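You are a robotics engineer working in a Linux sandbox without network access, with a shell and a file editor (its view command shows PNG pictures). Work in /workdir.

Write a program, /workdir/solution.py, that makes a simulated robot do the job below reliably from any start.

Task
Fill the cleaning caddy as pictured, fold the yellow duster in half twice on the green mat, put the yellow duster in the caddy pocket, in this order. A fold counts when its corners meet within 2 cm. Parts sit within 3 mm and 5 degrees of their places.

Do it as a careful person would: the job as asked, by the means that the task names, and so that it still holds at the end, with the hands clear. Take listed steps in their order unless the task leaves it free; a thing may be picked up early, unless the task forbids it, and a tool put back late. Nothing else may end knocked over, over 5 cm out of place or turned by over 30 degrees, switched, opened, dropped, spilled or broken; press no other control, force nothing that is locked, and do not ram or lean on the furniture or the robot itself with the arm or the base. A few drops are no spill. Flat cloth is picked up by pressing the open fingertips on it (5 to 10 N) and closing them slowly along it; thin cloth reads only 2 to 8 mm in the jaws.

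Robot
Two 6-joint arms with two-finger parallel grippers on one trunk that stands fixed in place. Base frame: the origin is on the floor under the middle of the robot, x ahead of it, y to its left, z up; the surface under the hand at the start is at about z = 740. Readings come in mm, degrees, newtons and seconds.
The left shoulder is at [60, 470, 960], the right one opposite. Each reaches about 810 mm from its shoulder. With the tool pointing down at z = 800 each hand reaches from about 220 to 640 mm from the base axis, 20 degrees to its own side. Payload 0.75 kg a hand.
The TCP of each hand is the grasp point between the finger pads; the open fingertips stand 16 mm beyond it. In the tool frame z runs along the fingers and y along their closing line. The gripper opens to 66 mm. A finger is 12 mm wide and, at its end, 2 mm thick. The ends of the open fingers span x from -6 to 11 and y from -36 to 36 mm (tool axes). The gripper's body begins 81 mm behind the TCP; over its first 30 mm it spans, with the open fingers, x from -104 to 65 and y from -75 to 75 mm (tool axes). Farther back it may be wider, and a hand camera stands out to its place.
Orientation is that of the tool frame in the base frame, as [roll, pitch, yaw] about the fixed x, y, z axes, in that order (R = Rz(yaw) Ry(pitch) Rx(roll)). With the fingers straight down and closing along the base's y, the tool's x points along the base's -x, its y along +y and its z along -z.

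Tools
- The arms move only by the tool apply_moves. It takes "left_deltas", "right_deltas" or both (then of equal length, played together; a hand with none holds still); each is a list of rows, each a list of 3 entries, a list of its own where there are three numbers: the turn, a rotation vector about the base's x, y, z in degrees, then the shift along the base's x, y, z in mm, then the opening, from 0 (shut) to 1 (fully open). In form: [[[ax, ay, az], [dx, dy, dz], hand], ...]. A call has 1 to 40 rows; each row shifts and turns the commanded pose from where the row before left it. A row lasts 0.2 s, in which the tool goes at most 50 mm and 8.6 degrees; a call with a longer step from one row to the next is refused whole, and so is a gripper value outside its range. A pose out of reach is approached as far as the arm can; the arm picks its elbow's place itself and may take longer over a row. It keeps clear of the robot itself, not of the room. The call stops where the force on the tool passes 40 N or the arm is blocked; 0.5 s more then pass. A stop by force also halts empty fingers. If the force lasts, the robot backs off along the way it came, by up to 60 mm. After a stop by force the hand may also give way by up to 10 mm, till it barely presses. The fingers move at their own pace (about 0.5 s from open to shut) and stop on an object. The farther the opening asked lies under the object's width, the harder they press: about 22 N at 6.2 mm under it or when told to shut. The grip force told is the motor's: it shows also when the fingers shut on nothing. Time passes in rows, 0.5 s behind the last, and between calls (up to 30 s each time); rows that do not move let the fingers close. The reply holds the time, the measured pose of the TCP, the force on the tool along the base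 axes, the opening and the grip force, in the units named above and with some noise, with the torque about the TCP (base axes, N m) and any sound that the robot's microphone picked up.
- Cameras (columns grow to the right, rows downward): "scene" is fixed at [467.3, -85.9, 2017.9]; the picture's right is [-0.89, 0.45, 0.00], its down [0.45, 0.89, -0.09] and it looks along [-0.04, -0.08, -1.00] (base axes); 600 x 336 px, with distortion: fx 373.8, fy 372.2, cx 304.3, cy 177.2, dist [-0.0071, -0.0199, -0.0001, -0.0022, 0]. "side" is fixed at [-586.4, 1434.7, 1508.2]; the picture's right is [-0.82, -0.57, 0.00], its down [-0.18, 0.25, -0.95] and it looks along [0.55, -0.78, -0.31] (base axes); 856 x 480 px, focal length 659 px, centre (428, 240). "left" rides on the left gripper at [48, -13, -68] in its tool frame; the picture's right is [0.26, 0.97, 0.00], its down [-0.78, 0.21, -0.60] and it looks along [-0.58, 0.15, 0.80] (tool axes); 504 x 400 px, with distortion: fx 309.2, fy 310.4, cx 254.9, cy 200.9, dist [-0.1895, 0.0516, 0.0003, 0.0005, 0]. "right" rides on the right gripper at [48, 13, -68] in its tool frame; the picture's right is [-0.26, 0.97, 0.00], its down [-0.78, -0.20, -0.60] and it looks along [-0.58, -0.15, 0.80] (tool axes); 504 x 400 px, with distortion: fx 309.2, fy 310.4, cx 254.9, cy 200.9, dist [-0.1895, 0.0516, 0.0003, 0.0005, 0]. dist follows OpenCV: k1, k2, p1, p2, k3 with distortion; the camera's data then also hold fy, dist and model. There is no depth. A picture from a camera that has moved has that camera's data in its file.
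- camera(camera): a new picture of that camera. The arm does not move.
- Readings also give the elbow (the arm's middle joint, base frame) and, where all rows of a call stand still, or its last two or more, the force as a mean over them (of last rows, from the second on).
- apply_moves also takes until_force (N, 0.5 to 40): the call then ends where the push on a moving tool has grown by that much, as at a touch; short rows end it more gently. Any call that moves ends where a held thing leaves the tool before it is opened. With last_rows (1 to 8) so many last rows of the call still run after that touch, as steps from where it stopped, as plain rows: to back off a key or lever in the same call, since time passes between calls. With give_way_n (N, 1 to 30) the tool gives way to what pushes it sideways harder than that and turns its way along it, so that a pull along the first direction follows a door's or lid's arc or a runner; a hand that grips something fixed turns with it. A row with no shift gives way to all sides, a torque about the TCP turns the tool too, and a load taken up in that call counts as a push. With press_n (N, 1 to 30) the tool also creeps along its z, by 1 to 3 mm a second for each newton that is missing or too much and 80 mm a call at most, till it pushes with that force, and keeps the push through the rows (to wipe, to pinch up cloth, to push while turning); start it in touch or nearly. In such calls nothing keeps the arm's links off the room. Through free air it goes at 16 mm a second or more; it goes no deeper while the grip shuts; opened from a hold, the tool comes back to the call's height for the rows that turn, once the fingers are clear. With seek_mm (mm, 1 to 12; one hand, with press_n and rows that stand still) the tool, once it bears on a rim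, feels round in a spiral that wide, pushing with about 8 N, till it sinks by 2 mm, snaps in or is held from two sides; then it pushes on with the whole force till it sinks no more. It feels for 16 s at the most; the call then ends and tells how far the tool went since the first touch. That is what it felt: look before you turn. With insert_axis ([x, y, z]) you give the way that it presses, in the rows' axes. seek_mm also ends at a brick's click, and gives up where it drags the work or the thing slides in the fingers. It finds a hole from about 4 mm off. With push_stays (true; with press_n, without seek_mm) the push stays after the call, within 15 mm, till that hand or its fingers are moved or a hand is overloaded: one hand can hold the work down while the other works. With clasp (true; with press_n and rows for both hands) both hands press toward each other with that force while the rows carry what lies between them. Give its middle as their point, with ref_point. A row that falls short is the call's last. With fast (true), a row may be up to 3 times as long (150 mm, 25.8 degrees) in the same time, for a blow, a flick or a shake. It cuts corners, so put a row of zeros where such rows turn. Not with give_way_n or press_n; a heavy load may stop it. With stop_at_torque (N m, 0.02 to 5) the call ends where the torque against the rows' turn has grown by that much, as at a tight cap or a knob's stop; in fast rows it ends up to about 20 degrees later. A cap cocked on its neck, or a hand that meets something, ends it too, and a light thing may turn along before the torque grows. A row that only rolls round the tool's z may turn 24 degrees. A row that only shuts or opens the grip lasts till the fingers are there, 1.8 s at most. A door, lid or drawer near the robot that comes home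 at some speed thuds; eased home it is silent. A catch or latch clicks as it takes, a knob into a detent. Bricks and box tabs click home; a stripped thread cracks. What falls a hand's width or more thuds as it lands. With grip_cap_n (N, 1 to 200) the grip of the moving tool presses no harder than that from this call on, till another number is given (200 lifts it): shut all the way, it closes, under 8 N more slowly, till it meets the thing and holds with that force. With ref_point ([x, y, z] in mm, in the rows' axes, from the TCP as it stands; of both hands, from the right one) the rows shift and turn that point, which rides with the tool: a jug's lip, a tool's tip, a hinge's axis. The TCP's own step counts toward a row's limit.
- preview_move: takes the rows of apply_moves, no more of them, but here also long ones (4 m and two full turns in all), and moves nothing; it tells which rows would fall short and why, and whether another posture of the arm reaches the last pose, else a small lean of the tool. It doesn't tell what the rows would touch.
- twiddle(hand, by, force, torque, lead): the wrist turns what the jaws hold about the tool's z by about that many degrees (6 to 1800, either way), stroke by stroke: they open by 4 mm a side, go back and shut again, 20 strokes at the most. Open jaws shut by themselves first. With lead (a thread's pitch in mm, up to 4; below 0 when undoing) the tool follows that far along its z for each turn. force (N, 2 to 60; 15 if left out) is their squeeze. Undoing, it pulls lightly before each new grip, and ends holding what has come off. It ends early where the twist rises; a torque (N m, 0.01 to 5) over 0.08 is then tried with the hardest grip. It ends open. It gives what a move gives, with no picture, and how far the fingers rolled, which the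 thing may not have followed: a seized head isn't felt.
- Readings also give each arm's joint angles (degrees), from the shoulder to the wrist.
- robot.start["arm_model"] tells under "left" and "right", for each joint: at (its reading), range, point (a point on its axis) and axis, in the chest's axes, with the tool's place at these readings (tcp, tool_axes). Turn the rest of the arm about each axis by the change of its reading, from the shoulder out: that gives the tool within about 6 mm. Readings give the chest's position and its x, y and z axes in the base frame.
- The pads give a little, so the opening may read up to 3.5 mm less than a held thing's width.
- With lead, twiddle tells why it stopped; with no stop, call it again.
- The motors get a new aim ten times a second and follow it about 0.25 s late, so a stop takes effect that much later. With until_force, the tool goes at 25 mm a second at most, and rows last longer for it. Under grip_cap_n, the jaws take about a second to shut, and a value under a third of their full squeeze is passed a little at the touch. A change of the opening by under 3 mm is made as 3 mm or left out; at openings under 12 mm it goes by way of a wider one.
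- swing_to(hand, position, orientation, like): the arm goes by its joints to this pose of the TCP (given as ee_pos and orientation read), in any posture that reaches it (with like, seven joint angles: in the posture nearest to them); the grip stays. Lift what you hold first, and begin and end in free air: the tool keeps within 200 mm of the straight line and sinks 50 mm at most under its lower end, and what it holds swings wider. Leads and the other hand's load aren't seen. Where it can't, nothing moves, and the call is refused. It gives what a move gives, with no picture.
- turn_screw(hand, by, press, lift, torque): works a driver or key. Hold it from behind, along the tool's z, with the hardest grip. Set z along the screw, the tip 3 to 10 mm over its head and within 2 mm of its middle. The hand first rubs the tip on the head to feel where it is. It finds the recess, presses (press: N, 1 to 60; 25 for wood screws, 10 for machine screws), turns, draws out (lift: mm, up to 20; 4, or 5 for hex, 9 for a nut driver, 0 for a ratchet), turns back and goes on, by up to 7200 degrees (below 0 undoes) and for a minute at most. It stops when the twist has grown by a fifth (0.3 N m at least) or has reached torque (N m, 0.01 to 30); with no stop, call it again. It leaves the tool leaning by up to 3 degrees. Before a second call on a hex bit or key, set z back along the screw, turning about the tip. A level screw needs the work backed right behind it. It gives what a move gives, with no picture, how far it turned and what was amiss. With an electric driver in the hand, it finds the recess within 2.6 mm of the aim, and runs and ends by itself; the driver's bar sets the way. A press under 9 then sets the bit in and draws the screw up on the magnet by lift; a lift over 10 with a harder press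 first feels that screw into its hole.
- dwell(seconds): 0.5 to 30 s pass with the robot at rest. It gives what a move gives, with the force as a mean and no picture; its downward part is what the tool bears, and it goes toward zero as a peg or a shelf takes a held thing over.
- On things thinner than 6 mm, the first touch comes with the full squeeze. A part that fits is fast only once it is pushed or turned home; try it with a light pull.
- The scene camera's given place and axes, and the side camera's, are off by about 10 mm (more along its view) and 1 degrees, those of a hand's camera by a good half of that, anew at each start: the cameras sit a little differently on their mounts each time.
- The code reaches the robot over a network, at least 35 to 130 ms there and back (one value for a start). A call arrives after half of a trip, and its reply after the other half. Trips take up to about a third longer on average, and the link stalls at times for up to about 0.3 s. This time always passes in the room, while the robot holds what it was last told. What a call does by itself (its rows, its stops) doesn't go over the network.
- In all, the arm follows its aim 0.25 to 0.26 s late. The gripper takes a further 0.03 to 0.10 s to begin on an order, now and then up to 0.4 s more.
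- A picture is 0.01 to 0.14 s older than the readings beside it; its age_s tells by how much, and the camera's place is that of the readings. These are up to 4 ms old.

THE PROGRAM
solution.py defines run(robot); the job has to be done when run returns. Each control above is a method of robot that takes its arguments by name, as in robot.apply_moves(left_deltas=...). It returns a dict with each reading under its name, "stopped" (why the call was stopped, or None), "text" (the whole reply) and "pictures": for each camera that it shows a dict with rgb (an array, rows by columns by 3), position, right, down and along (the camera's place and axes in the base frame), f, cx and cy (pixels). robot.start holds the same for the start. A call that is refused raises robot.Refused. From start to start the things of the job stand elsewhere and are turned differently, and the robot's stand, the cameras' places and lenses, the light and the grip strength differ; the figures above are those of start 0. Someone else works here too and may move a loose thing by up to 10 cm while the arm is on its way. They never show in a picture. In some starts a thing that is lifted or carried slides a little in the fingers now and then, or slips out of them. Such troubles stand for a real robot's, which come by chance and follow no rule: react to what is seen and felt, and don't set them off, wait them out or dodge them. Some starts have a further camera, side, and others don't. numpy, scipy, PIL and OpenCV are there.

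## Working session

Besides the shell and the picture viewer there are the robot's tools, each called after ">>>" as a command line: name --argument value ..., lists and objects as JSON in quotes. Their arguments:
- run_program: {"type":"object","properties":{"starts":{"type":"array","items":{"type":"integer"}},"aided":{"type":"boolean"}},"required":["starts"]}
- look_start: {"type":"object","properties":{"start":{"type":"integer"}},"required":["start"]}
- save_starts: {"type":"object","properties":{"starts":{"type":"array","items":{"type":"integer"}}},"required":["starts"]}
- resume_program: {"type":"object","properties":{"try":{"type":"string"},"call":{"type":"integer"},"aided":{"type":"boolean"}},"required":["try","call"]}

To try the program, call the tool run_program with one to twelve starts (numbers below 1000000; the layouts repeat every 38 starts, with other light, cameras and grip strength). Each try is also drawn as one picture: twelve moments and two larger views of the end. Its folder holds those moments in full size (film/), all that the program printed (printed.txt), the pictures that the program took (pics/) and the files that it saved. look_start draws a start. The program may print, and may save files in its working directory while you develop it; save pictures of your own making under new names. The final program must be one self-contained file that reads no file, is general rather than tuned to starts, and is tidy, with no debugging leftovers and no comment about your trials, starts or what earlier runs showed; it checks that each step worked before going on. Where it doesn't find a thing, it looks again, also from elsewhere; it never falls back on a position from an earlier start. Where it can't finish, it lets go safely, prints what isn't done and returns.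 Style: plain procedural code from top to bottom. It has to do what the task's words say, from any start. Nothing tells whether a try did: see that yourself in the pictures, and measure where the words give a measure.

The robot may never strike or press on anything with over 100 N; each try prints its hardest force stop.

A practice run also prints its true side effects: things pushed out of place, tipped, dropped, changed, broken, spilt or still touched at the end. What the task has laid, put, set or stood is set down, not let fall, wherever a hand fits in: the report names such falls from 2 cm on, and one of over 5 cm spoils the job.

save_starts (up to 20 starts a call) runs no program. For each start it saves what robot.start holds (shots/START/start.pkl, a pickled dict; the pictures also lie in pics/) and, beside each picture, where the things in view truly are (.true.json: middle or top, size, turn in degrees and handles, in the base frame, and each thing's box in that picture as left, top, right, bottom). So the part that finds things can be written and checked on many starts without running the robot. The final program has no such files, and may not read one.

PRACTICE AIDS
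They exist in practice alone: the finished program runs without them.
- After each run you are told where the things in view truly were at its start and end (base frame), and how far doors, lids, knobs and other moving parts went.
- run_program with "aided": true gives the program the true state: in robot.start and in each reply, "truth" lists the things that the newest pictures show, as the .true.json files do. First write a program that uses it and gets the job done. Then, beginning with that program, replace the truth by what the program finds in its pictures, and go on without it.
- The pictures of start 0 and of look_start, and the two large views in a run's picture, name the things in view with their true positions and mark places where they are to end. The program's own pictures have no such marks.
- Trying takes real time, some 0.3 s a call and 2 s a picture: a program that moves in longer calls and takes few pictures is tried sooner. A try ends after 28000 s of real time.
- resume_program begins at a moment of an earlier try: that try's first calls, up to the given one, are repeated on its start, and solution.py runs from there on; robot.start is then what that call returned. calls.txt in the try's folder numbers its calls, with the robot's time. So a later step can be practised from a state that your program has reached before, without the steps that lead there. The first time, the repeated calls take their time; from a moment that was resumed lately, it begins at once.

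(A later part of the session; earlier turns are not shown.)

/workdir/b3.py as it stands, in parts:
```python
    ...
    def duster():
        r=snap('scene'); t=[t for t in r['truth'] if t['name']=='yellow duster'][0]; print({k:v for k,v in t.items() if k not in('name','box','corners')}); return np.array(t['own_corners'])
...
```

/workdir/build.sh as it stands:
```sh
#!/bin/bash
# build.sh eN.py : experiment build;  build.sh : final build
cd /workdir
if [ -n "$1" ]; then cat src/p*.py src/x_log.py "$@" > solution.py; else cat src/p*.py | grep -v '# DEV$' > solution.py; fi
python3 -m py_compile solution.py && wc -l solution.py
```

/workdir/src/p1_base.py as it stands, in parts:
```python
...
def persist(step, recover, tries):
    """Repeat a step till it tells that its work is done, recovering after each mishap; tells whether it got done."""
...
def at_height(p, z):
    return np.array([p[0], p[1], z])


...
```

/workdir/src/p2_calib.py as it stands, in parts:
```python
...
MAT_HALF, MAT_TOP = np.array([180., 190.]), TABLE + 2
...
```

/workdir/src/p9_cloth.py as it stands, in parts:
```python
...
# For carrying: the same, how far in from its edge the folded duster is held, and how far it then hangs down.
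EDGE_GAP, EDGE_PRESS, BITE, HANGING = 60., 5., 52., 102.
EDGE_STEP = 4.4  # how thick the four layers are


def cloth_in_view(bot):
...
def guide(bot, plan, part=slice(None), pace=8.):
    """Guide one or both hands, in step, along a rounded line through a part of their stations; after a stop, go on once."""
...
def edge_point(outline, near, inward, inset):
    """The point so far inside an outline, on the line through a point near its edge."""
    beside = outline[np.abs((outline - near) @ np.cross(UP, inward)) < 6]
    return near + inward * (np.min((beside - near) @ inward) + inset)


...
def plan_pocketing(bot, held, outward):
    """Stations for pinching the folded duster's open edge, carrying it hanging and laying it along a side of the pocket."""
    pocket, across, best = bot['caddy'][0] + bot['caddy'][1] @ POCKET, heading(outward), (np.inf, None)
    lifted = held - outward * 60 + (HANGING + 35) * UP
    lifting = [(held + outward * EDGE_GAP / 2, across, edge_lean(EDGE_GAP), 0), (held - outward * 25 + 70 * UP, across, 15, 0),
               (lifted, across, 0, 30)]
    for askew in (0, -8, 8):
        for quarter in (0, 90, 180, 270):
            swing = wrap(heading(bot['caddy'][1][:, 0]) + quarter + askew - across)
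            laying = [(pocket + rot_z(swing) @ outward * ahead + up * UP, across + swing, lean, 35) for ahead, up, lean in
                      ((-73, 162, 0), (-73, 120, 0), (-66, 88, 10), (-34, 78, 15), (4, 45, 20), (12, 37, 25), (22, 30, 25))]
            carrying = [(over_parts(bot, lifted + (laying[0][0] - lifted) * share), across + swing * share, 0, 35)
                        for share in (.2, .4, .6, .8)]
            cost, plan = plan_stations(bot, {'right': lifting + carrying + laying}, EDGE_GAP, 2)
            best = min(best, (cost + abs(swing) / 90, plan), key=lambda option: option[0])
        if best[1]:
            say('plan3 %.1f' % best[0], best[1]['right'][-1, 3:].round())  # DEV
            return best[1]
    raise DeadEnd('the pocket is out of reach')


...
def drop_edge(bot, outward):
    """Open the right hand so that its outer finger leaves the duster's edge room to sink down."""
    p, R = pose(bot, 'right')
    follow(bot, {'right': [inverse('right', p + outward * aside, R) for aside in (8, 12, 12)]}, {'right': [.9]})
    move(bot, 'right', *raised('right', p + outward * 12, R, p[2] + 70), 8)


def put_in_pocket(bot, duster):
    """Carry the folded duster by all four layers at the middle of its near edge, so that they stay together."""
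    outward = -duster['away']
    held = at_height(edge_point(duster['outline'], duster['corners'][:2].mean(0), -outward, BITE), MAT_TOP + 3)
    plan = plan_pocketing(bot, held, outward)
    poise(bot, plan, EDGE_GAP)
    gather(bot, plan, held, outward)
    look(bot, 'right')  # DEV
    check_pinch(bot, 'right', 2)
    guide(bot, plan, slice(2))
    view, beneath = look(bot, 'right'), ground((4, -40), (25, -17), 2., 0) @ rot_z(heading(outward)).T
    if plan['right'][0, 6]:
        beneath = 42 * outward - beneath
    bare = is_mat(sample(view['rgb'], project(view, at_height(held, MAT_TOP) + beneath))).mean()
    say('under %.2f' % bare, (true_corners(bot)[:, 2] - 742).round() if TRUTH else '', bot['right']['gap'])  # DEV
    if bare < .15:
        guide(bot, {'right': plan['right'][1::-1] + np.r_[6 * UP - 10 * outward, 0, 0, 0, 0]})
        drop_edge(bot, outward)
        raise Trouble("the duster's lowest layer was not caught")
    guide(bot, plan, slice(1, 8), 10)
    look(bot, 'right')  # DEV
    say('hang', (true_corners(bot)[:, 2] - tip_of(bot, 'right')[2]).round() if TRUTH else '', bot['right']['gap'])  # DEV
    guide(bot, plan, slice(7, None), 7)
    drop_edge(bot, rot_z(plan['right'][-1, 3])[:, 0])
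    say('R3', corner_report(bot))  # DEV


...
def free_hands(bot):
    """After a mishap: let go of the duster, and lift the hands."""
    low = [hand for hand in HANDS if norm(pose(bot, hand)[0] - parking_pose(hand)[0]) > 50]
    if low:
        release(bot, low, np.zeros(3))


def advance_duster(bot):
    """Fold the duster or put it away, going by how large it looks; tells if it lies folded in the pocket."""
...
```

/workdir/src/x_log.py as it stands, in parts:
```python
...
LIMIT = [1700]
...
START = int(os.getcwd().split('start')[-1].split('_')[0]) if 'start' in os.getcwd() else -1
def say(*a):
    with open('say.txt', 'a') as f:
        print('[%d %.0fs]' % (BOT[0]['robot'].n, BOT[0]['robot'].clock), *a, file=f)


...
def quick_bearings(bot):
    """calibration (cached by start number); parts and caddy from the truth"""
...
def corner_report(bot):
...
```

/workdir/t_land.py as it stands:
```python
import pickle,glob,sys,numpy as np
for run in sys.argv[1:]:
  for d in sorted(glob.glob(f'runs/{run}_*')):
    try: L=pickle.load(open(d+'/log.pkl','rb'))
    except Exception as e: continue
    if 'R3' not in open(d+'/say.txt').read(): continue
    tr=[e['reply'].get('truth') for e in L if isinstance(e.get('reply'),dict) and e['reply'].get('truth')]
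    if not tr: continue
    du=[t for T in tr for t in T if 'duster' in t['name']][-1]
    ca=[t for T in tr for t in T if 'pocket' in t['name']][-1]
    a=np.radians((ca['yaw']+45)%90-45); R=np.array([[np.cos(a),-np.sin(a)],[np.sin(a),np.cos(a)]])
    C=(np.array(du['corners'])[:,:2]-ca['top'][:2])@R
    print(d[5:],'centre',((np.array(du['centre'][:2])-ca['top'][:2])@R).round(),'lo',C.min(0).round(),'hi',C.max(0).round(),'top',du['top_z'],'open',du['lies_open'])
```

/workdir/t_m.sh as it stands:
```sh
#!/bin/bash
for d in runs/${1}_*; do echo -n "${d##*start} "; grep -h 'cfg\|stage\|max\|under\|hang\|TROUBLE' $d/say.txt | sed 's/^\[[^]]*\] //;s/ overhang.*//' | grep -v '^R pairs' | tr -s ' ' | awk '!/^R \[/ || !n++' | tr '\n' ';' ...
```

```bash
cd /workdir; cp -r src src_bak_068; cp src_bak_065/p9_cloth.py src/p9_cloth.py; PYTHONPATH=. python3 - <<'E'
f='src/p9_cloth.py'
s=open(f).read()
def rep(a,b):
    global s
    assert s.count(a)==1,(a,s.count(a))
    s=s.replace(a,b)
rep('''    """Carry the folded duster by all four layers at the middle of its near edge, so that they stay together."""
    outward = -duster['away']
    held = at_height(edge_point(duster['outline'], duster['corners'][:2].mean(0), -outward, BITE), MAT_TOP + 3)
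''','''    """Carry the folded duster by all four layers at the middle of its left edge, where the lowest one stands out."""
    outward = duster['left']
    held = at_height(edge_point(duster['outline'], duster['corners'][[0, 3]].mean(0), -outward, BITE), MAT_TOP + 3)
''')
rep('''                      ((-73, 162, 0), (-73, 120, 0), (-66, 88, 10), (-34, 78, 15), (4, 45, 20), (12, 37, 25), (22, 30, 25))]''','''                      LAYING]''')
rep('''EDGE_GAP, EDGE_PRESS, BITE, HANGING = 60., 5., 52., 102.
''','''EDGE_GAP, EDGE_PRESS, BITE, HANGING = 60., 5., 52., 102.
# For laying it in the pocket: how far beyond the pocket's middle and over its floor the fingertips pass, and their lean.
LAYING = [(-73, 162, 0), (-73, 120, 0), (-66, 88, 10), (-34, 78, 15), (4, 45, 20), (12, 37, 25), (22, 30, 25)]
''')
open(f,'w').write(s)
E
awk '/^def plan_pocketing/,/^def overhang/' src/p9_cloth.py
cat > e48.py <<'E'


def experiment(bot):
    LIMIT[0] = 400
    k = STARTS.index(START) % 2
    LAYING[2:] = [[(-66, 88, 5), (-34, 78, 0), (2, 48, -10), (11, 40, -15), (20, 34, -20)],
                  [(-66, 88, 10), (-34, 78, 15), (-8, 60, 20), (4, 53, 25), (13, 48, 25)]][k]
    quick_bearings(bot)
    say('cfg', k)
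    persist(lambda: advance_duster(bot), lambda: free_hands(bot), 4)


STARTS = [168, 154, 9, 170, 1028, 1026, 1057, 1032, 1020, 1013, 1029, 1030]
E
./build.sh e48.py
```

```text
def plan_pocketing(bot, held, outward):
    """Stations for pinching the folded duster's open edge, carrying it hanging and laying it along a side of the pocket."""
    pocket, across, best = bot['caddy'][0] + bot['caddy'][1] @ POCKET, heading(outward), (np.inf, None)
    lifted = held - outward * 60 + (HANGING + 35) * UP
    # With the first lean the inner finger rests on the duster, and the outer one on the mat beside it.
    lifting = [(held + outward * EDGE_GAP / 2, across, 4.2, 0), (held - outward * 25 + 70 * UP, across, 15, 0),
               (lifted, across, 0, 30)]
    for askew in (0, -8, 8):
        for quarter in (0, 90, 180, 270):
            swing = wrap(heading(bot['caddy'][1][:, 0]) + quarter + askew - across)
            laying = [(pocket + rot_z(swing) @ outward * ahead + up * UP, across + swing, lean, 35) for ahead, up, lean in
                      LAYING]
            carrying = [(over_parts(bot, lifted + (laying[0][0] - lifted) * share), across + swing * share, 0, 35)
                        for share in (.2, .4, .6, .8)]
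            cost, plan = plan_stations(bot, {'right': lifting + carrying + laying}, EDGE_GAP, 2)
            best = min(best, (cost + abs(swing) / 90, plan), key=lambda option: option[0])
        if best[1]:
            say('plan3 %.1f' % best[0], best[1]['right'][-1, 3:].round())  # DEV
            return best[1]
    raise DeadEnd('the pocket is out of reach')


def drop_edge(bot, outward):
    """Open the right hand so that its outer finger leaves the duster's edge room to sink down."""
    p, R = pose(bot, 'right')
    follow(bot, {'right': [inverse('right', p + outward * aside, R) for aside in (8, 12, 12)]}, {'right': [.9]})
    move(bot, 'right', *raised('right', p + outward * 12, R, p[2] + 70), 8)


def put_in_pocket(bot, duster):
    """Carry the folded duster by all four layers at the middle of its left edge, where the lowest one stands out."""
    outward = duster['left']
    held = at_height(edge_point(duster['outline'], duster['corners'][[0, 3]].mean(0), -outward, BITE), MAT_TOP + 3)
    plan = plan_pocketing(bot, held, outward)
    poise(bot, plan, EDGE_GAP)
    pinch(bot, plan, EDGE_GAP, EDGE_PRESS, np.r_[-outward * EDGE_GAP / 2, 0, 7, 0, 0])
    check_pinch(bot, 'right', 2)
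    guide(bot, plan, slice(2))
    view, beneath = look(bot, 'right'), ground((4, -40), (25, -17), 2., 0) @ rot_z(heading(outward)).T
    if plan['right'][0, 6]:
        beneath = 42 * outward - beneath
    bare = is_mat(sample(view['rgb'], project(view, at_height(held, MAT_TOP) + beneath))).mean()
    say('under %.2f' % bare, (true_corners(bot)[:, 2] - 742).round() if TRUTH else '', bot['right']['gap'])  # DEV
    if bare < .15:
        guide(bot, {'right': plan['right'][1::-1] + np.r_[6 * UP - 10 * outward, 0, 0, 0, 0]})
        drop_edge(bot, outward)
        raise Trouble("the duster's lowest layer was not caught")
    guide(bot, plan, slice(1, 8), 10)
    look(bot, 'right')  # DEV
    say('hang', (true_corners(bot)[:, 2] - tip_of(bot, 'right')[2]).round() if TRUTH else '', bot['right']['gap'])  # DEV
    guide(bot, plan, slice(7, None), 7)
    drop_edge(bot, rot_z(plan['right'][-1, 3])[:, 0])
    say('R3', corner_report(bot))  # DEV


def overhang(bot, points):
2249 solution.py
```

```bash
cd /workdir; PYTHONPATH=. python3 - <<'E'
f='src/p9_cloth.py'
s=open(f).read()
a="""    guide(bot, plan, slice(7, None), 7)
    drop_edge("""
assert s.count(a)==1
s=s.replace(a,"""    guide(bot, plan, slice(7, None), 7)
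    say('pre', corner_report(bot))  # DEV
    drop_edge(""")
open(f,'w').write(s)
E
./build.sh e48.py
```

```text
2250 solution.py
```

>>> run_program --starts '[168,154,9,170,1028,1026,1057,1032,1020,1013,1029,1030]' --aided true

```text
start 168: the program ran to its end; ended at 166 s after 51 calls; force stops 0; side effects: none; picture: runs/069_start168/film.png
truly, at the start (base frame, mm): cleaning caddy middle [643.0, -500.0, 753.0], turned 93.0 degrees; contact spray can middle [596.0, 102.0, 792.0], turned -62.0 degrees; key polish bottle middle [652.0, 298.0, 788.0], turned 128.0 degrees; swab tube middle [688.0, 204.0, 782.0], turned -22.0 degrees; key brush middle [485.0, 140.0, 786.0], turned -177.0 degrees; head cleaner bottle middle [680.0, 138.0, 775.0], turned 133.0 degrees; fader grease pot middle [395.0, 326.0, 763.0], turned 31.0 degrees; dust blower middle [574.0, 210.0, 794.0], turned -172.0 degrees; cleaning cassette box middle [422.0, 219.0, 773.0], turned -88.0 degrees; screen wipes pack middle [417.0, 117.0, 770.0], turned 65.0 degrees; yellow duster middle [511.0, -136.0, 743.0], its own corners [[354.0, -2.0, 743.0], [376.0, -282.0, 744.0], [659.0, -265.0, 743.0], [637.0, 15.0, 743.0]], 100% lying open; green mat top [510.0, -135.0, 742.0], turned -90.0 degrees; caddy pocket top [716.0, -496.0, 746.0], turned 93.0 degrees; yellow patch plug middle [393.0, 584.0, 745.0], turned -177.0 degrees; yellow patch plug middle [437.0, 584.0, 745.0], turned -176.0 degrees; modular synth middle [540.0, 755.0, 772.0], turned -90.0 degrees
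truly, at the end (base frame, mm): cleaning caddy middle [643.0, -500.0, 753.0], turned 93.0 degrees; contact spray can middle [596.0, 102.0, 792.0], turned -62.0 degrees; key polish bottle middle [652.0, 298.0, 788.0], turned 128.0 degrees; swab tube middle [688.0, 204.0, 782.0], turned -22.0 degrees; key brush middle [485.0, 140.0, 786.0], turned -177.0 degrees; head cleaner bottle middle [680.0, 138.0, 775.0], turned 133.0 degrees; fader grease pot middle [395.0, 326.0, 763.0], turned 31.0 degrees; dust blower middle [574.0, 210.0, 794.0], turned -172.0 degrees; cleaning cassette box middle [422.0, 219.0, 773.0], turned -88.0 degrees; screen wipes pack middle [417.0, 117.0, 770.0], turned 65.0 degrees; yellow duster middle [724.0, -500.0, 752.0], its own corners [[808.0, -458.0, 747.0], [697.0, -507.0, 753.0], [803.0, -441.0, 751.0], [799.0, -447.0, 751.0]], 27% lying open; green mat top [510.0, -135.0, 742.0], turned -90.0 degrees; caddy pocket top [716.0, -496.0, 746.0], turned 93.0 degrees; yellow patch plug middle [393.0, 584.0, 745.0], turned -177.0 degrees; yellow patch plug middle [437.0, 584.0, 745.0], turned -176.0 degrees; yellow patch lead middle [415.0, 487.0, 742.0]

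start 154: the program ran to its end; ended at 168 s after 48 calls; force stops 0; side effects: none; picture: runs/069_start154/film.png
truly, at the start (base frame, mm): cleaning caddy middle [475.0, -413.0, 753.0], turned 97.0 degrees; contact spray can middle [777.0, 230.0, 792.0], turned 134.0 degrees; key polish bottle middle [531.0, 404.0, 788.0], turned -45.0 degrees; swab tube middle [747.0, 389.0, 782.0], turned 0.0 degrees; key brush middle [536.0, 268.0, 786.0], turned 174.0 degrees; head cleaner bottle middle [594.0, 229.0, 775.0], turned -6.0 degrees; fader grease pot middle [611.0, 324.0, 763.0], turned 71.0 degrees; dust blower middle [357.0, 399.0, 794.0], turned 70.0 degrees; cleaning cassette box middle [460.0, 236.0, 773.0], turned -110.0 degrees; screen wipes pack middle [439.0, 324.0, 770.0], turned 158.0 degrees; yellow duster middle [511.0, -36.0, 743.0], its own corners [[354.0, 98.0, 743.0], [376.0, -182.0, 744.0], [659.0, -165.0, 743.0], [637.0, 115.0, 743.0]], 100% lying open; green mat top [510.0, -35.0, 742.0], turned -90.0 degrees; caddy pocket top [548.0, -404.0, 746.0], turned 97.0 degrees; yellow patch plug middle [393.0, 684.0, 745.0], turned -177.0 degrees; yellow patch plug middle [437.0, 684.0, 745.0], turned -176.0 degrees; yellow patch lead middle [415.0, 587.0, 742.0]
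truly, at the end (base frame, mm): cleaning caddy middle [475.0, -413.0, 753.0], turned 97.0 degrees; contact spray can middle [777.0, 230.0, 792.0], turned 134.0 degrees; key polish bottle middle [531.0, 404.0, 788.0], turned -45.0 degrees; swab tube middle [747.0, 389.0, 782.0], turned 0.0 degrees; key brush middle [536.0, 268.0, 786.0], turned 174.0 degrees; head cleaner bottle middle [594.0, 229.0, 775.0], turned -6.0 degrees; fader grease pot middle [611.0, 324.0, 763.0], turned 71.0 degrees; dust blower middle [357.0, 399.0, 794.0], turned 70.0 degrees; cleaning cassette box middle [460.0, 236.0, 773.0], turned -110.0 degrees; screen wipes pack middle [439.0, 324.0, 770.0], turned 158.0 degrees; yellow duster middle [552.0, -406.0, 752.0], its own corners [[508.0, -328.0, 752.0], [497.0, -331.0, 752.0], [493.0, -331.0, 747.0], [498.0, -334.0, 747.0]], 27% lying open; green mat top [510.0, -35.0, 742.0], turned -90.0 degrees; caddy pocket top [548.0, -404.0, 746.0], turned 97.0 degrees; yellow patch plug middle [393.0, 684.0, 745.0], turned -177.0 degrees; yellow patch lead middle [415.0, 587.0, 742.0]; yellow patch plug middle [437.0, 684.0, 745.0], turned -176.0 degrees

start 9: the program ran to its end; ended at 158 s after 47 calls; force stops 0; side effects: none; picture: runs/069_start9/film.png
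truly, at the start (base frame, mm): cleaning caddy middle [548.0, -442.0, 753.0], turned 100.0 degrees; contact spray can middle [321.0, 179.0, 792.0], turned 97.0 degrees; key polish bottle middle [556.0, 334.0, 788.0], turned 69.0 degrees; swab tube middle [721.0, 346.0, 782.0], turned -73.0 degrees; key brush middle [720.0, 283.0, 786.0], turned -155.0 degrees; head cleaner bottle middle [601.0, 258.0, 775.0], turned 149.0 degrees; fader grease pot middle [306.0, 303.0, 763.0], turned 7.0 degrees; dust blower middle [519.0, 171.0, 794.0], turned -111.0 degrees; cleaning cassette box middle [453.0, 266.0, 773.0], turned -44.0 degrees; screen wipes pack middle [298.0, 122.0, 771.0], turned -138.0 degrees; yellow duster middle [438.0, -76.0, 743.0], its own corners [[281.0, 58.0, 743.0], [303.0, -223.0, 744.0], [587.0, -204.0, 743.0], [564.0, 76.0, 743.0]], 100% lying open; green mat top [460.0, -85.0, 742.0], turned -90.0 degrees; caddy pocket top [621.0, -429.0, 746.0], turned 100.0 degrees; yellow patch plug middle [343.0, 634.0, 745.0], turned -177.0 degrees; yellow patch plug middle [387.0, 634.0, 745.0], turned -176.0 degrees; modular synth middle [490.0, 805.0, 772.0], turned -90.0 degrees
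truly, at the end (base frame, mm): cleaning caddy middle [548.0, -442.0, 753.0], turned 100.0 degrees; contact spray can middle [321.0, 179.0, 792.0], turned 97.0 degrees; key polish bottle middle [556.0, 334.0, 788.0], turned 69.0 degrees; swab tube middle [721.0, 346.0, 782.0], turned -73.0 degrees; key brush middle [720.0, 283.0, 786.0], turned -155.0 degrees; head cleaner bottle middle [601.0, 258.0, 775.0], turned 149.0 degrees; fader grease pot middle [306.0, 303.0, 763.0], turned 7.0 degrees; dust blower middle [519.0, 171.0, 794.0], turned -111.0 degrees; cleaning cassette box middle [453.0, 266.0, 773.0], turned -44.0 degrees; screen wipes pack middle [298.0, 122.0, 771.0], turned -138.0 degrees; yellow duster middle [627.0, -425.0, 751.0], its own corners [[565.0, -355.0, 747.0], [556.0, -361.0, 751.0], [552.0, -363.0, 748.0], [555.0, -368.0, 747.0]], 27% lying open; green mat top [460.0, -85.0, 742.0], turned -90.0 degrees; caddy pocket top [621.0, -429.0, 746.0], turned 100.0 degrees; yellow patch plug middle [343.0, 634.0, 745.0], turned -177.0 degrees; yellow patch plug middle [387.0, 634.0, 745.0], turned -176.0 degrees; yellow patch lead middle [365.0, 537.0, 742.0]

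start 170: the program ran to its end; ended at 159 s after 49 calls; force stops 0; side effects: none; picture: runs/069_start170/film.png
truly, at the start (base frame, mm): cleaning caddy middle [494.0, -403.0, 754.0], turned -173.0 degrees; contact spray can middle [699.0, 207.0, 792.0], turned -84.0 degrees; key polish bottle middle [694.0, 271.0, 788.0], turned -34.0 degrees; swab tube middle [631.0, 362.0, 782.0], turned -159.0 degrees; key brush middle [514.0, 349.0, 786.0], turned -107.0 degrees; head cleaner bottle middle [459.0, 350.0, 775.0], turned -42.0 degrees; fader grease pot middle [371.0, 222.0, 763.0], turned 136.0 degrees; dust blower middle [486.0, 217.0, 794.0], turned -28.0 degrees; cleaning cassette box middle [312.0, 327.0, 773.0], turned -48.0 degrees; screen wipes pack middle [600.0, 292.0, 770.0], turned 99.0 degrees; yellow duster middle [461.0, -36.0, 743.0], its own corners [[304.0, 98.0, 743.0], [326.0, -182.0, 744.0], [609.0, -165.0, 743.0], [587.0, 115.0, 743.0]], 100% lying open; green mat top [460.0, -35.0, 742.0], turned -90.0 degrees; caddy pocket top [485.0, -330.0, 747.0], turned -173.0 degrees; caddy leaflet middle [745.0, -44.0, 873.0], turned -91.0 degrees; orange patch lead middle [455.0, 512.0, 742.0]; purple patch lead middle [545.0, 512.0, 742.0]
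truly, at the end (base frame, mm): cleaning caddy middle [494.0, -403.0, 754.0], turned -173.0 degrees; contact spray can middle [699.0, 207.0, 792.0], turned -84.0 degrees; key polish bottle middle [694.0, 271.0, 788.0], turned -34.0 degrees; swab tube middle [631.0, 362.0, 782.0], turned -159.0 degrees; key brush middle [514.0, 349.0, 786.0], turned -107.0 degrees; head cleaner bottle middle [459.0, 350.0, 775.0], turned -42.0 degrees; fader grease pot middle [371.0, 222.0, 763.0], turned 136.0 degrees; dust blower middle [486.0, 217.0, 794.0], turned -28.0 degrees; cleaning cassette box middle [312.0, 327.0, 773.0], turned -48.0 degrees; screen wipes pack middle [600.0, 292.0, 770.0], turned 99.0 degrees; yellow duster middle [486.0, -325.0, 754.0], its own corners [[432.0, -249.0, 749.0], [420.0, -260.0, 753.0], [416.0, -261.0, 750.0], [417.0, -266.0, 749.0]], 28% lying open; green mat top [460.0, -35.0, 742.0], turned -90.0 degrees; caddy pocket top [485.0, -330.0, 747.0], turned -173.0 degrees; yellow patch plug middle [343.0, 684.0, 745.0], turned -177.0 degrees; yellow patch lead middle [365.0, 587.0, 742.0]; yellow patch plug middle [387.0, 684.0, 745.0], turned -176.0 degrees

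start 1028: the program ran to its end; ended at 155 s after 53 calls; force stops 0; side effects: none; picture: runs/069_start1028/film.png
truly, at the start (base frame, mm): cleaning caddy middle [475.0, -413.0, 753.0], turned 97.0 degrees; contact spray can middle [777.0, 230.0, 792.0], turned 134.0 degrees; key polish bottle middle [531.0, 404.0, 788.0], turned -45.0 degrees; swab tube middle [747.0, 389.0, 782.0], turned 0.0 degrees; key brush middle [536.0, 268.0, 786.0], turned 174.0 degrees; head cleaner bottle middle [594.0, 229.0, 775.0], turned -6.0 degrees; fader grease pot middle [611.0, 324.0, 763.0], turned 71.0 degrees; dust blower middle [357.0, 399.0, 794.0], turned 70.0 degrees; cleaning cassette box middle [460.0, 236.0, 773.0], turned -110.0 degrees; screen wipes pack middle [439.0, 324.0, 770.0], turned 158.0 degrees; yellow duster middle [511.0, -36.0, 743.0], its own corners [[354.0, 98.0, 743.0], [376.0, -182.0, 744.0], [659.0, -165.0, 743.0], [637.0, 115.0, 743.0]], 100% lying open; green mat top [510.0, -35.0, 742.0], turned -90.0 degrees; caddy pocket top [548.0, -404.0, 746.0], turned 97.0 degrees; orange patch lead middle [505.0, 512.0, 742.0]
truly, at the end (base frame, mm): cleaning caddy middle [475.0, -413.0, 753.0], turned 97.0 degrees; contact spray can middle [777.0, 230.0, 792.0], turned 134.0 degrees; key polish bottle middle [531.0, 404.0, 788.0], turned -45.0 degrees; swab tube middle [747.0, 389.0, 782.0], turned 0.0 degrees; key brush middle [536.0, 268.0, 786.0], turned 174.0 degrees; head cleaner bottle middle [594.0, 229.0, 775.0], turned -6.0 degrees; fader grease pot middle [611.0, 324.0, 763.0], turned 71.0 degrees; dust blower middle [357.0, 399.0, 794.0], turned 70.0 degrees; cleaning cassette box middle [460.0,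 236.0, 773.0], turned -110.0 degrees; screen wipes pack middle [439.0, 324.0, 770.0], turned 158.0 degrees; yellow duster middle [551.0, -398.0, 751.0], its own corners [[488.0, -328.0, 747.0], [475.0, -343.0, 751.0], [471.0, -343.0, 749.0], [473.0, -349.0, 747.0]], 28% lying open; green mat top [510.0, -35.0, 742.0], turned -90.0 degrees; caddy pocket top [548.0, -404.0, 746.0], turned 97.0 degrees; yellow patch plug middle [393.0, 684.0, 745.0], turned -177.0 degrees; yellow patch lead middle [415.0, 587.0, 742.0]; yellow patch plug middle [437.0, 684.0, 745.0], turned -176.0 degrees

start 1026: the program ran to its end; ended at 173 s after 52 calls; force stops 0; side effects: none; picture: runs/069_start1026/film.png
truly, at the start (base frame, mm): cleaning caddy middle [496.0, -529.0, 753.0], turned -92.0 degrees; contact spray can middle [306.0, 272.0, 792.0], turned -56.0 degrees; key polish bottle middle [548.0, 134.0, 788.0], turned 142.0 degrees; swab tube middle [579.0, 216.0, 782.0], turned -48.0 degrees; key brush middle [475.0, 73.0, 786.0], turned -59.0 degrees; head cleaner bottle middle [617.0, 140.0, 775.0], turned -5.0 degrees; fader grease pot middle [309.0, 60.0, 763.0], turned -157.0 degrees; dust blower middle [489.0, 254.0, 794.0], turned -165.0 degrees; cleaning cassette box middle [459.0, 160.0, 773.0], turned -109.0 degrees; screen wipes pack middle [415.0, 66.0, 770.0], turned -98.0 degrees; yellow duster middle [414.0, -217.0, 743.0], its own corners [[252.0, -90.0, 743.0], [285.0, -369.0, 744.0], [567.0, -340.0, 743.0], [534.0, -61.0, 743.0]], 100% lying open; green mat top [410.0, -185.0, 742.0], turned -90.0 degrees; caddy pocket top [423.0, -527.0, 746.0], turned -92.0 degrees; modular synth middle [440.0, 705.0, 772.0], turned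 -90.0 degrees; yellow patch plug middle [337.0, 534.0, 745.0], turned -176.0 degrees; yellow patch plug middle [293.0, 534.0, 745.0], turned -177.0 degrees
truly, at the end (base frame, mm): cleaning caddy middle [496.0, -529.0, 753.0], turned -92.0 degrees; contact spray can middle [306.0, 272.0, 792.0], turned -56.0 degrees; key polish bottle middle [548.0, 134.0, 788.0], turned 142.0 degrees; swab tube middle [579.0, 216.0, 782.0], turned -48.0 degrees; key brush middle [475.0, 73.0, 786.0], turned -59.0 degrees; head cleaner bottle middle [617.0, 140.0, 775.0], turned -5.0 degrees; fader grease pot middle [309.0, 60.0, 763.0], turned -157.0 degrees; dust blower middle [489.0, 254.0, 794.0], turned -165.0 degrees; cleaning cassette box middle [459.0, 160.0, 773.0], turned -109.0 degrees; screen wipes pack middle [413.0, 82.0, 750.0], turned -87.0 degrees; yellow duster middle [422.0, -526.0, 752.0], its own corners [[392.0, -434.0, 751.0], [384.0, -448.0, 757.0], [380.0, -442.0, 756.0], [385.0, -445.0, 755.0]], 27% lying open; green mat top [410.0, -185.0, 742.0], turned -90.0 degrees; caddy pocket top [423.0, -527.0, 746.0], turned -92.0 degrees; yellow patch plug middle [293.0, 534.0, 745.0], turned -177.0 degrees; yellow patch plug middle [337.0, 534.0, 745.0], turned -176.0 degrees; modular synth middle [440.0, 705.0, 772.0], turned -90.0 degrees

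start 1057: the program ran to its end; ended at 152 s after 47 calls; force stops 0; side effects: none; picture: runs/069_start1057/film.png
truly, at the start (base frame, mm): cleaning caddy middle [511.0, -458.0, 753.0], turned 96.0 degrees; contact spray can middle [779.0, 224.0, 792.0], turned 89.0 degrees; key polish bottle middle [489.0, 215.0, 788.0], turned 144.0 degrees; swab tube middle [568.0, 187.0, 782.0], turned -85.0 degrees; key brush middle [575.0, 259.0, 786.0], turned -2.0 degrees; head cleaner bottle middle [391.0, 282.0, 775.0], turned 164.0 degrees; fader grease pot middle [303.0, 208.0, 763.0], turned 132.0 degrees; dust blower middle [703.0, 348.0, 794.0], turned -127.0 degrees; cleaning cassette box middle [464.0, 359.0, 773.0], turned -106.0 degrees; screen wipes pack middle [409.0, 194.0, 770.0], turned -88.0 degrees; yellow duster middle [444.0, -20.0, 743.0], its own corners [[287.0, 114.0, 743.0], [309.0, -166.0, 744.0], [592.0, -149.0, 743.0], [570.0, 131.0, 743.0]], 100% lying open; green mat top [460.0, -35.0, 742.0], turned -90.0 degrees; caddy pocket top [584.0, -451.0, 746.0], turned 96.0 degrees; yellow patch plug middle [343.0, 684.0, 745.0], turned -177.0 degrees; yellow patch plug middle [387.0, 684.0, 745.0], turned -176.0 degrees; yellow patch lead middle [365.0, 587.0, 742.0]
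truly, at the end (base frame, mm): cleaning caddy middle [511.0, -458.0, 753.0], turned 96.0 degrees; contact spray can middle [779.0, 224.0, 792.0], turned 89.0 degrees; key polish bottle middle [489.0, 215.0, 788.0], turned 144.0 degrees; swab tube middle [568.0, 187.0, 782.0], turned -85.0 degrees; key brush middle [575.0, 259.0, 786.0], turned -2.0 degrees; head cleaner bottle middle [391.0, 282.0, 775.0], turned 164.0 degrees; fader grease pot middle [303.0, 208.0, 763.0], turned 132.0 degrees; dust blower middle [703.0, 348.0, 794.0], turned -127.0 degrees; cleaning cassette box middle [464.0, 359.0, 773.0], turned -106.0 degrees; screen wipes pack middle [409.0, 194.0, 770.0], turned -88.0 degrees; yellow duster middle [589.0, -446.0, 752.0], its own corners [[535.0, -365.0, 747.0], [594.0, -477.0, 753.0], [521.0, -375.0, 747.0], [525.0, -377.0, 747.0]], 27% lying open; green mat top [460.0, -35.0, 742.0], turned -90.0 degrees; caddy pocket top [584.0, -451.0, 746.0], turned 96.0 degrees; yellow patch plug middle [343.0, 684.0, 745.0], turned -177.0 degrees; yellow patch lead middle [365.0, 587.0, 742.0]; yellow patch plug middle [387.0, 684.0, 745.0], turned -176.0 degrees

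start 1032: the program ran to its end; ended at 161 s after 49 calls; force stops 0; side effects: none; picture: runs/069_start1032/film.png
truly, at the start (base frame, mm): cleaning caddy middle [464.0, -347.0, 753.0], turned -80.0 degrees; contact spray can middle [631.0, 370.0, 792.0], turned 12.0 degrees; key polish bottle middle [752.0, 305.0, 788.0], turned -61.0 degrees; swab tube middle [378.0, 331.0, 782.0], turned -53.0 degrees; key brush middle [497.0, 314.0, 786.0], turned -1.0 degrees; head cleaner bottle middle [391.0, 260.0, 775.0], turned -114.0 degrees; fader grease pot middle [303.0, 299.0, 763.0], turned 80.0 degrees; dust blower middle [585.0, 443.0, 794.0], turned -179.0 degrees; cleaning cassette box middle [438.0, 412.0, 773.0], turned -73.0 degrees; screen wipes pack middle [563.0, 325.0, 770.0], turned 84.0 degrees; yellow duster middle [449.0, 23.0, 743.0], its own corners [[302.0, 168.0, 743.0], [304.0, -113.0, 744.0], [587.0, -116.0, 743.0], [586.0, 164.0, 743.0]], 100% lying open; green mat top [460.0, 15.0, 742.0], turned -90.0 degrees; caddy pocket top [392.0, -360.0, 746.0], turned -80.0 degrees; orange patch lead middle [455.0, 562.0, 742.0]
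truly, at the end (base frame, mm): cleaning caddy middle [464.0, -347.0, 753.0], turned -80.0 degrees; contact spray can middle [631.0, 370.0, 792.0], turned 12.0 degrees; key polish bottle middle [752.0, 305.0, 788.0], turned -61.0 degrees; swab tube middle [378.0, 331.0, 782.0], turned -53.0 degrees; key brush middle [497.0, 314.0, 786.0], turned -1.0 degrees; head cleaner bottle middle [391.0, 260.0, 775.0], turned -114.0 degrees; fader grease pot middle [303.0, 299.0, 763.0], turned 80.0 degrees; dust blower middle [585.0, 443.0, 794.0], turned -179.0 degrees; cleaning cassette box middle [438.0, 412.0, 773.0], turned -73.0 degrees; screen wipes pack middle [563.0, 325.0, 770.0], turned 84.0 degrees; yellow duster middle [397.0, -357.0, 752.0], its own corners [[339.0, -279.0, 747.0], [320.0, -305.0, 751.0], [316.0, -306.0, 748.0], [319.0, -306.0, 747.0]], 28% lying open; green mat top [460.0, 15.0, 742.0], turned -90.0 degrees; caddy pocket top [392.0, -360.0, 746.0], turned -80.0 degrees; yellow patch lead middle [365.0, 637.0, 742.0]; orange patch lead middle [455.0, 562.0, 742.0]; purple patch lead middle [545.0, 562.0, 742.0]

start 1020: the program ran to its end; ended at 159 s after 45 calls; force stops 0; side effects: none; picture: runs/069_start1020/film.png
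truly, at the start (base frame, mm): cleaning caddy middle [469.0, -414.0, 753.0], turned -69.0 degrees; contact spray can middle [512.0, 405.0, 792.0], turned 49.0 degrees; key polish bottle middle [549.0, 244.0, 788.0], turned -20.0 degrees; swab tube middle [291.0, 359.0, 782.0], turned -171.0 degrees; key brush middle [348.0, 298.0, 786.0], turned 113.0 degrees; head cleaner bottle middle [578.0, 183.0, 775.0], turned -117.0 degrees; fader grease pot middle [471.0, 219.0, 763.0], turned -130.0 degrees; dust blower middle [670.0, 279.0, 794.0], turned -149.0 degrees; cleaning cassette box middle [423.0, 338.0, 773.0], turned -114.0 degrees; screen wipes pack middle [601.0, 388.0, 770.0], turned 96.0 degrees; yellow duster middle [456.0, -16.0, 743.0], its own corners [[287.0, 103.0, 743.0], [336.0, -174.0, 744.0], [616.0, -130.0, 743.0], [567.0, 146.0, 743.0]], 100% lying open; green mat top [460.0, -35.0, 742.0], turned -90.0 degrees; caddy pocket top [401.0, -441.0, 746.0], turned -69.0 degrees; modular synth middle [490.0, 855.0, 772.0], turned -90.0 degrees; yellow patch plug middle [387.0, 684.0, 745.0], turned -176.0 degrees; yellow patch plug middle [343.0, 684.0, 745.0], turned -177.0 degrees
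truly, at the end (base frame, mm): cleaning caddy middle [469.0, -414.0, 753.0], turned -69.0 degrees; contact spray can middle [512.0, 405.0, 792.0], turned 49.0 degrees; key polish bottle middle [549.0, 244.0, 788.0], turned -20.0 degrees; swab tube middle [291.0, 359.0, 782.0], turned -171.0 degrees; key brush middle [348.0, 298.0, 786.0], turned 113.0 degrees; head cleaner bottle middle [578.0, 183.0, 775.0], turned -117.0 degrees; fader grease pot middle [471.0, 219.0, 763.0], turned -130.0 degrees; dust blower middle [670.0, 279.0, 794.0], turned -149.0 degrees; cleaning cassette box middle [423.0, 338.0, 773.0], turned -114.0 degrees; screen wipes pack middle [601.0, 388.0, 770.0], turned 96.0 degrees; yellow duster middle [407.0, -439.0, 754.0], its own corners [[340.0, -389.0, 757.0], [324.0, -414.0, 759.0], [323.0, -399.0, 759.0], [326.0, -399.0, 756.0]], 26% lying open; green mat top [460.0, -35.0, 742.0], turned -90.0 degrees; caddy pocket top [401.0, -441.0, 746.0], turned -69.0 degrees; yellow patch plug middle [343.0, 684.0, 745.0], turned -177.0 degrees; yellow patch lead middle [365.0, 587.0, 742.0]; yellow patch plug middle [387.0, 684.0, 745.0], turned -176.0 degrees

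start 1013: the program ran to its end; ended at 158 s after 50 calls; force stops 0; side effects: none; picture: runs/069_start1013/film.png
truly, at the start (base frame, mm): cleaning caddy middle [457.0, -351.0, 753.0], turned -86.0 degrees; contact spray can middle [427.0, 279.0, 792.0], turned 131.0 degrees; key polish bottle middle [557.0, 435.0, 788.0], turned 116.0 degrees; swab tube middle [473.0, 352.0, 782.0], turned -149.0 degrees; key brush middle [659.0, 313.0, 786.0], turned -10.0 degrees; head cleaner bottle middle [732.0, 371.0, 775.0], turned -66.0 degrees; fader grease pot middle [599.0, 293.0, 763.0], turned -95.0 degrees; dust blower middle [498.0, 279.0, 794.0], turned -48.0 degrees; cleaning cassette box middle [350.0, 383.0, 773.0], turned -75.0 degrees; screen wipes pack middle [316.0, 279.0, 770.0], turned -15.0 degrees; yellow duster middle [448.0, -10.0, 743.0], its own corners [[298.0, 131.0, 743.0], [306.0, -150.0, 744.0], [590.0, -146.0, 743.0], [581.0, 135.0, 743.0]], 100% lying open; green mat top [460.0, 15.0, 742.0], turned -90.0 degrees; caddy pocket top [384.0, -356.0, 746.0], turned -86.0 degrees; orange patch lead middle [455.0, 562.0, 742.0]; purple patch lead middle [545.0, 562.0, 742.0]; caddy leaflet middle [744.0, 15.0, 873.0], turned -90.0 degrees
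truly, at the end (base frame, mm): cleaning caddy middle [457.0, -351.0, 753.0], turned -86.0 degrees; contact spray can middle [427.0, 279.0, 792.0], turned 131.0 degrees; key polish bottle middle [557.0, 435.0, 788.0], turned 116.0 degrees; swab tube middle [473.0, 352.0, 782.0], turned -149.0 degrees; key brush middle [659.0, 313.0, 786.0], turned -10.0 degrees; head cleaner bottle middle [732.0, 371.0, 775.0], turned -66.0 degrees; fader grease pot middle [599.0, 293.0, 763.0], turned -95.0 degrees; dust blower middle [498.0, 279.0, 794.0], turned -48.0 degrees; cleaning cassette box middle [350.0, 383.0, 773.0], turned -75.0 degrees; screen wipes pack middle [316.0, 279.0, 770.0], turned -15.0 degrees; yellow duster middle [384.0, -363.0, 753.0], its own corners [[336.0, -285.0, 747.0], [318.0, -298.0, 753.0], [317.0, -296.0, 751.0], [321.0, -298.0, 747.0]], 26% lying open; green mat top [460.0, 15.0, 742.0], turned -90.0 degrees; caddy pocket top [384.0, -356.0, 746.0], turned -86.0 degrees; yellow patch lead middle [365.0, 637.0, 742.0]; yellow patch plug middle [343.0, 734.0, 745.0], turned -177.0 degrees; yellow patch plug middle [387.0, 734.0, 745.0], turned -176.0 degrees

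start 1029: the program ran to its end; ended at 186 s after 58 calls; force stops 0; side effects: none; picture: runs/069_start1029/film.png
truly, at the start (base frame, mm): cleaning caddy middle [471.0, -455.0, 753.0], turned 103.0 degrees; contact spray can middle [559.0, 207.0, 792.0], turned -19.0 degrees; key polish bottle middle [347.0, 202.0, 788.0], turned 78.0 degrees; swab tube middle [651.0, 319.0, 782.0], turned 174.0 degrees; key brush middle [601.0, 141.0, 786.0], turned 38.0 degrees; head cleaner bottle middle [280.0, 218.0, 775.0], turned 117.0 degrees; fader grease pot middle [336.0, 336.0, 763.0], turned -179.0 degrees; dust blower middle [642.0, 230.0, 794.0], turned -72.0 degrees; cleaning cassette box middle [528.0, 308.0, 773.0], turned -57.0 degrees; screen wipes pack middle [411.0, 190.0, 770.0], turned -113.0 degrees; yellow duster middle [470.0, -66.0, 743.0], its own corners [[320.0, 75.0, 743.0], [328.0, -206.0, 744.0], [612.0, -202.0, 743.0], [603.0, 79.0, 743.0]], 100% lying open; green mat top [460.0, -85.0, 742.0], turned -90.0 degrees; caddy pocket top [543.0, -438.0, 746.0], turned 103.0 degrees; modular synth middle [490.0, 805.0, 772.0], turned -90.0 degrees; yellow patch plug middle [387.0, 634.0, 745.0], turned -176.0 degrees; yellow patch plug middle [343.0, 634.0, 745.0], turned -177.0 degrees
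truly, at the end (base frame, mm): cleaning caddy middle [471.0, -455.0, 753.0], turned 103.0 degrees; contact spray can middle [559.0, 207.0, 792.0], turned -19.0 degrees; key polish bottle middle [347.0, 202.0, 788.0], turned 78.0 degrees; swab tube middle [651.0, 319.0, 782.0], turned 174.0 degrees; key brush middle [601.0, 141.0, 786.0], turned 38.0 degrees; head cleaner bottle middle [280.0, 218.0, 775.0], turned 117.0 degrees; fader grease pot middle [336.0, 336.0, 763.0], turned -179.0 degrees; dust blower middle [642.0, 230.0, 794.0], turned -72.0 degrees; cleaning cassette box middle [528.0, 308.0, 773.0], turned -57.0 degrees; screen wipes pack middle [411.0, 190.0, 770.0], turned -113.0 degrees; yellow duster middle [557.0, -463.0, 756.0], its own corners [[506.0, -482.0, 758.0], [477.0, -398.0, 749.0], [458.0, -437.0, 758.0], [491.0, -388.0, 748.0]], 29% lying open; green mat top [460.0, -85.0, 742.0], turned -90.0 degrees; caddy pocket top [543.0, -438.0, 746.0], turned 103.0 degrees; yellow patch plug middle [343.0, 634.0, 745.0], turned -177.0 degrees; yellow patch plug middle [387.0, 634.0, 745.0], turned -176.0 degrees; yellow patch lead middle [365.0, 537.0, 742.0]
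Mishap: the duster's lowest layer was not caught

start 1030: the program ran to its end; ended at 166 s after 48 calls; force stops 0; side effects: none; picture: runs/069_start1030/film.png
truly, at the start (base frame, mm): cleaning caddy middle [506.0, -346.0, 753.0], turned -80.0 degrees; contact spray can middle [547.0, 263.0, 792.0], turned 139.0 degrees; key polish bottle middle [698.0, 427.0, 788.0], turned -55.0 degrees; swab tube middle [631.0, 353.0, 782.0], turned -105.0 degrees; key brush middle [330.0, 244.0, 786.0], turned 56.0 degrees; head cleaner bottle middle [282.0, 333.0, 775.0], turned -39.0 degrees; fader grease pot middle [353.0, 305.0, 763.0], turned 107.0 degrees; dust blower middle [612.0, 463.0, 794.0], turned -40.0 degrees; cleaning cassette box middle [405.0, 398.0, 773.0], turned -111.0 degrees; screen wipes pack middle [467.0, 275.0, 770.0], turned 78.0 degrees; yellow duster middle [481.0, 18.0, 743.0], its own corners [[319.0, 145.0, 743.0], [352.0, -134.0, 744.0], [635.0, -105.0, 743.0], [601.0, 174.0, 743.0]], 100% lying open; green mat top [460.0, 15.0, 742.0], turned -90.0 degrees; caddy pocket top [434.0, -359.0, 746.0], turned -80.0 degrees; yellow patch plug middle [343.0, 734.0, 745.0], turned -177.0 degrees; yellow patch plug middle [387.0, 734.0, 745.0], turned -176.0 degrees; yellow patch lead middle [365.0, 637.0, 742.0]
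truly, at the end (base frame, mm): cleaning caddy middle [506.0, -346.0, 753.0], turned -80.0 degrees; contact spray can middle [547.0, 263.0, 792.0], turned 139.0 degrees; key polish bottle middle [698.0, 427.0, 788.0], turned -55.0 degrees; swab tube middle [631.0, 353.0, 782.0], turned -105.0 degrees; key brush middle [330.0, 244.0, 786.0], turned 56.0 degrees; head cleaner bottle middle [282.0, 333.0, 775.0], turned -39.0 degrees; fader grease pot middle [353.0, 305.0, 763.0], turned 107.0 degrees; dust blower middle [612.0, 463.0, 794.0], turned -40.0 degrees; cleaning cassette box middle [405.0, 398.0, 773.0], turned -111.0 degrees; screen wipes pack middle [467.0, 275.0, 770.0], turned 78.0 degrees; yellow duster middle [436.0, -365.0, 753.0], its own corners [[401.0, -275.0, 747.0], [369.0, -302.0, 751.0], [369.0, -300.0, 748.0], [375.0, -295.0, 747.0]], 28% lying open; green mat top [460.0, 15.0, 742.0], turned -90.0 degrees; caddy pocket top [434.0, -359.0, 746.0], turned -80.0 degrees; yellow patch lead middle [365.0, 637.0, 742.0]; yellow patch plug middle [387.0, 734.0, 745.0], turned -176.0 degrees; orange patch plug middle [433.0, 659.0, 745.0], turned -177.0 degrees
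```

```bash
cd /workdir; ./t_m.sh 069; python3 t_land.py 069
```

```text
1020 cfg 0;R [10 13 7] [-4 -5 -7] z749 max 14;under 1.00 [81. 94. 99. 94.] 7.9;hang [12. 26. 32. 28.] 7.9;pre [-2 2 19] [ 4 -3 -14] z816 max 30;R3 [16 19 23] [ -5 -4 -19] z759 max 30;
1028 cfg 0;R [5 7 3] [-3 1 -3] z749 max 8;under 1.00 [63. 85. 80. 77.] 8.2;hang [-2. 18. 12. 7.] 8.2;pre [2 8 2] [-1 -4 -7] z804 max 19;R3 [18 19 15] [-19 -13 -13] z751 max 26;
1029 cfg 0;R [ 8 11 5] [-9 -6 -8] z749 max 13;under 0.00 [ 1. 93. 89. 74.] 8.8;TROUBLE the duster's lowest layer was not caught;under 1.00 [84. 86. 82. 81.] 7.7;hang [-135. 1. -149. -160.] 7.7;pre [-17 30 -10] [94 57 77] z805 max 95;R3 [-16 31 1] [94 58 89] z758 max 96;
1057 cfg 0;R [ 6 10 2] [-3 0 -4] z749 max 11;under 1.00 [ 74. 115. 86. 86.] 5.3;hang [ 7. 49. 17. 18.] 5.1;pre [ 3 12 8] [ -5 -7 -52] z820 max 57;R3 [ 10 14 -62] [ -12 -10 -111] z753 max 127;
168 cfg 0;R [ 5 11 6] [-5 2 -3] z749 max 11;under 0.81 [ 72. 105. 95. 86.] 5.0;hang [-2. 25. 24. 15.] 4.8;pre [-3 16 25] [ 3 -11 -41] z812 max 54;R3 [ 9 16 -68] [ -11 -8 -101] z753 max 125;
9 cfg 0;R [ 6 11 3] [-7 -2 -3] z749 max 12;under 1.00 [67. 81. 78. 74.] 7.4;hang [-7. 9. 6. 2.] 7.4;pre [-1 6 0] [2 3 2] z805 max 23;R3 [11 13 9] [-12 -7 -6] z751 max 16;
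1013 cfg 1;R [ 6 10 4] [-2 -2 -5] z749 max 11;under 1.00 [ 87. 107. 109. 92.] 4.2;hang [21. 29. 39. 27.] 4.2;pre [ 2 8 22] [ 6 3 -14] z817 max 29;R3 [14 18 17] [-14 -12 -14] z753 max 23;
1026 cfg 1;R [ 5 10 3] [-11 -6 -8] z752 max 15;under 1.00 [ 80. 111. 107. 97.] 4.6;hang [22. 35. 24. 32.] 4.5;pre [ 7 17 18] [ -3 -2 -18] z826 max 33;R3 [3 8 2] [-13 -12 -16] z757 max 17;
1030 cfg 1;R [5 9 7] [-3 -2 -9] z749 max 13;under 0.81 [ 89. 100. 101. 94.] 4.4;hang [23. 31. 34. 27.] 4.4;pre [ 6 15 25] [ -3 -7 -20] z817 max 34;R3 [24 29 29] [-23 -28 -30] z751 max 42;
1032 cfg 1;R [ 6 11 5] [-3 -5 -6] z749 max 12;under 1.00 [68. 88. 86. 83.] 6.7;hang [ 2. 24. 21. 19.] 6.7;pre [ 0 12 4] [4 3 6] z803 max 21;R3 [23 26 22] [-24 -24 -24] z751 max 35;
154 cfg 1;R [ 6 11 7] [-8 -4 -8] z749 max 13;under 1.00 [83. 99. 94. 92.] 5.1;hang [11. 33. 27. 25.] 5.1;pre [1 6 6] [10 15 12] z810 max 18;R3 [ 9 14 10] [-8 -5 -5] z752 max 16;
170 cfg 1;R [ 6 10 4] [-6 -2 -5] z750 max 10;under 1.00 [70. 95. 95. 91.] 6.4;hang [ 0. 26. 24. 21.] 6.2;pre [3 9 2] [3 4 5] z808 max 23;R3 [15 16 12] [-17 -12 -11] z753 max 23;
069_start1013 centre [-0. -7.] lo [-76. -75.] hi [65. 65.] top 770.0 open 0.26
069_start1020 centre [ 6. -0.] lo [-70. -70.] hi [67. 69.] top 775.0 open 0.26
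069_start1026 centre [-1.  1.] lo [-86. -83.] hi [86. 92.] top 770.0 open 0.27
069_start1028 centre [4. 6.] lo [-69. -70.] hi [72. 77.] top 771.0 open 0.28
069_start1029 centre [  8. -28.] lo [-68. -88.] hi [78. 54.] top 784.0 open 0.29
069_start1030 centre [ 1. -6.] lo [-86. -84.] hi [78. 69.] top 771.0 open 0.28
069_start1032 centre [5. 2.] lo [-66. -74.] hi [71. 74.] top 769.0 open 0.28
069_start1057 centre [5. 4.] lo [-76. -67.] hi [78. 82.] top 772.0 open 0.27
069_start154 centre [ 4. -2.] lo [-84. -80.] hi [86. 79.] top 770.0 open 0.27
069_start168 centre [ 8. -4.] lo [-70. -77.] hi [90. 83.] top 774.0 open 0.27
069_start170 centre [2. 5.] lo [-77. -64.] hi [70. 77.] top 772.0 open 0.28
069_start9 centre [7. 3.] lo [-75. -71.] hi [81. 77.] top 773.0 open 0.27
```

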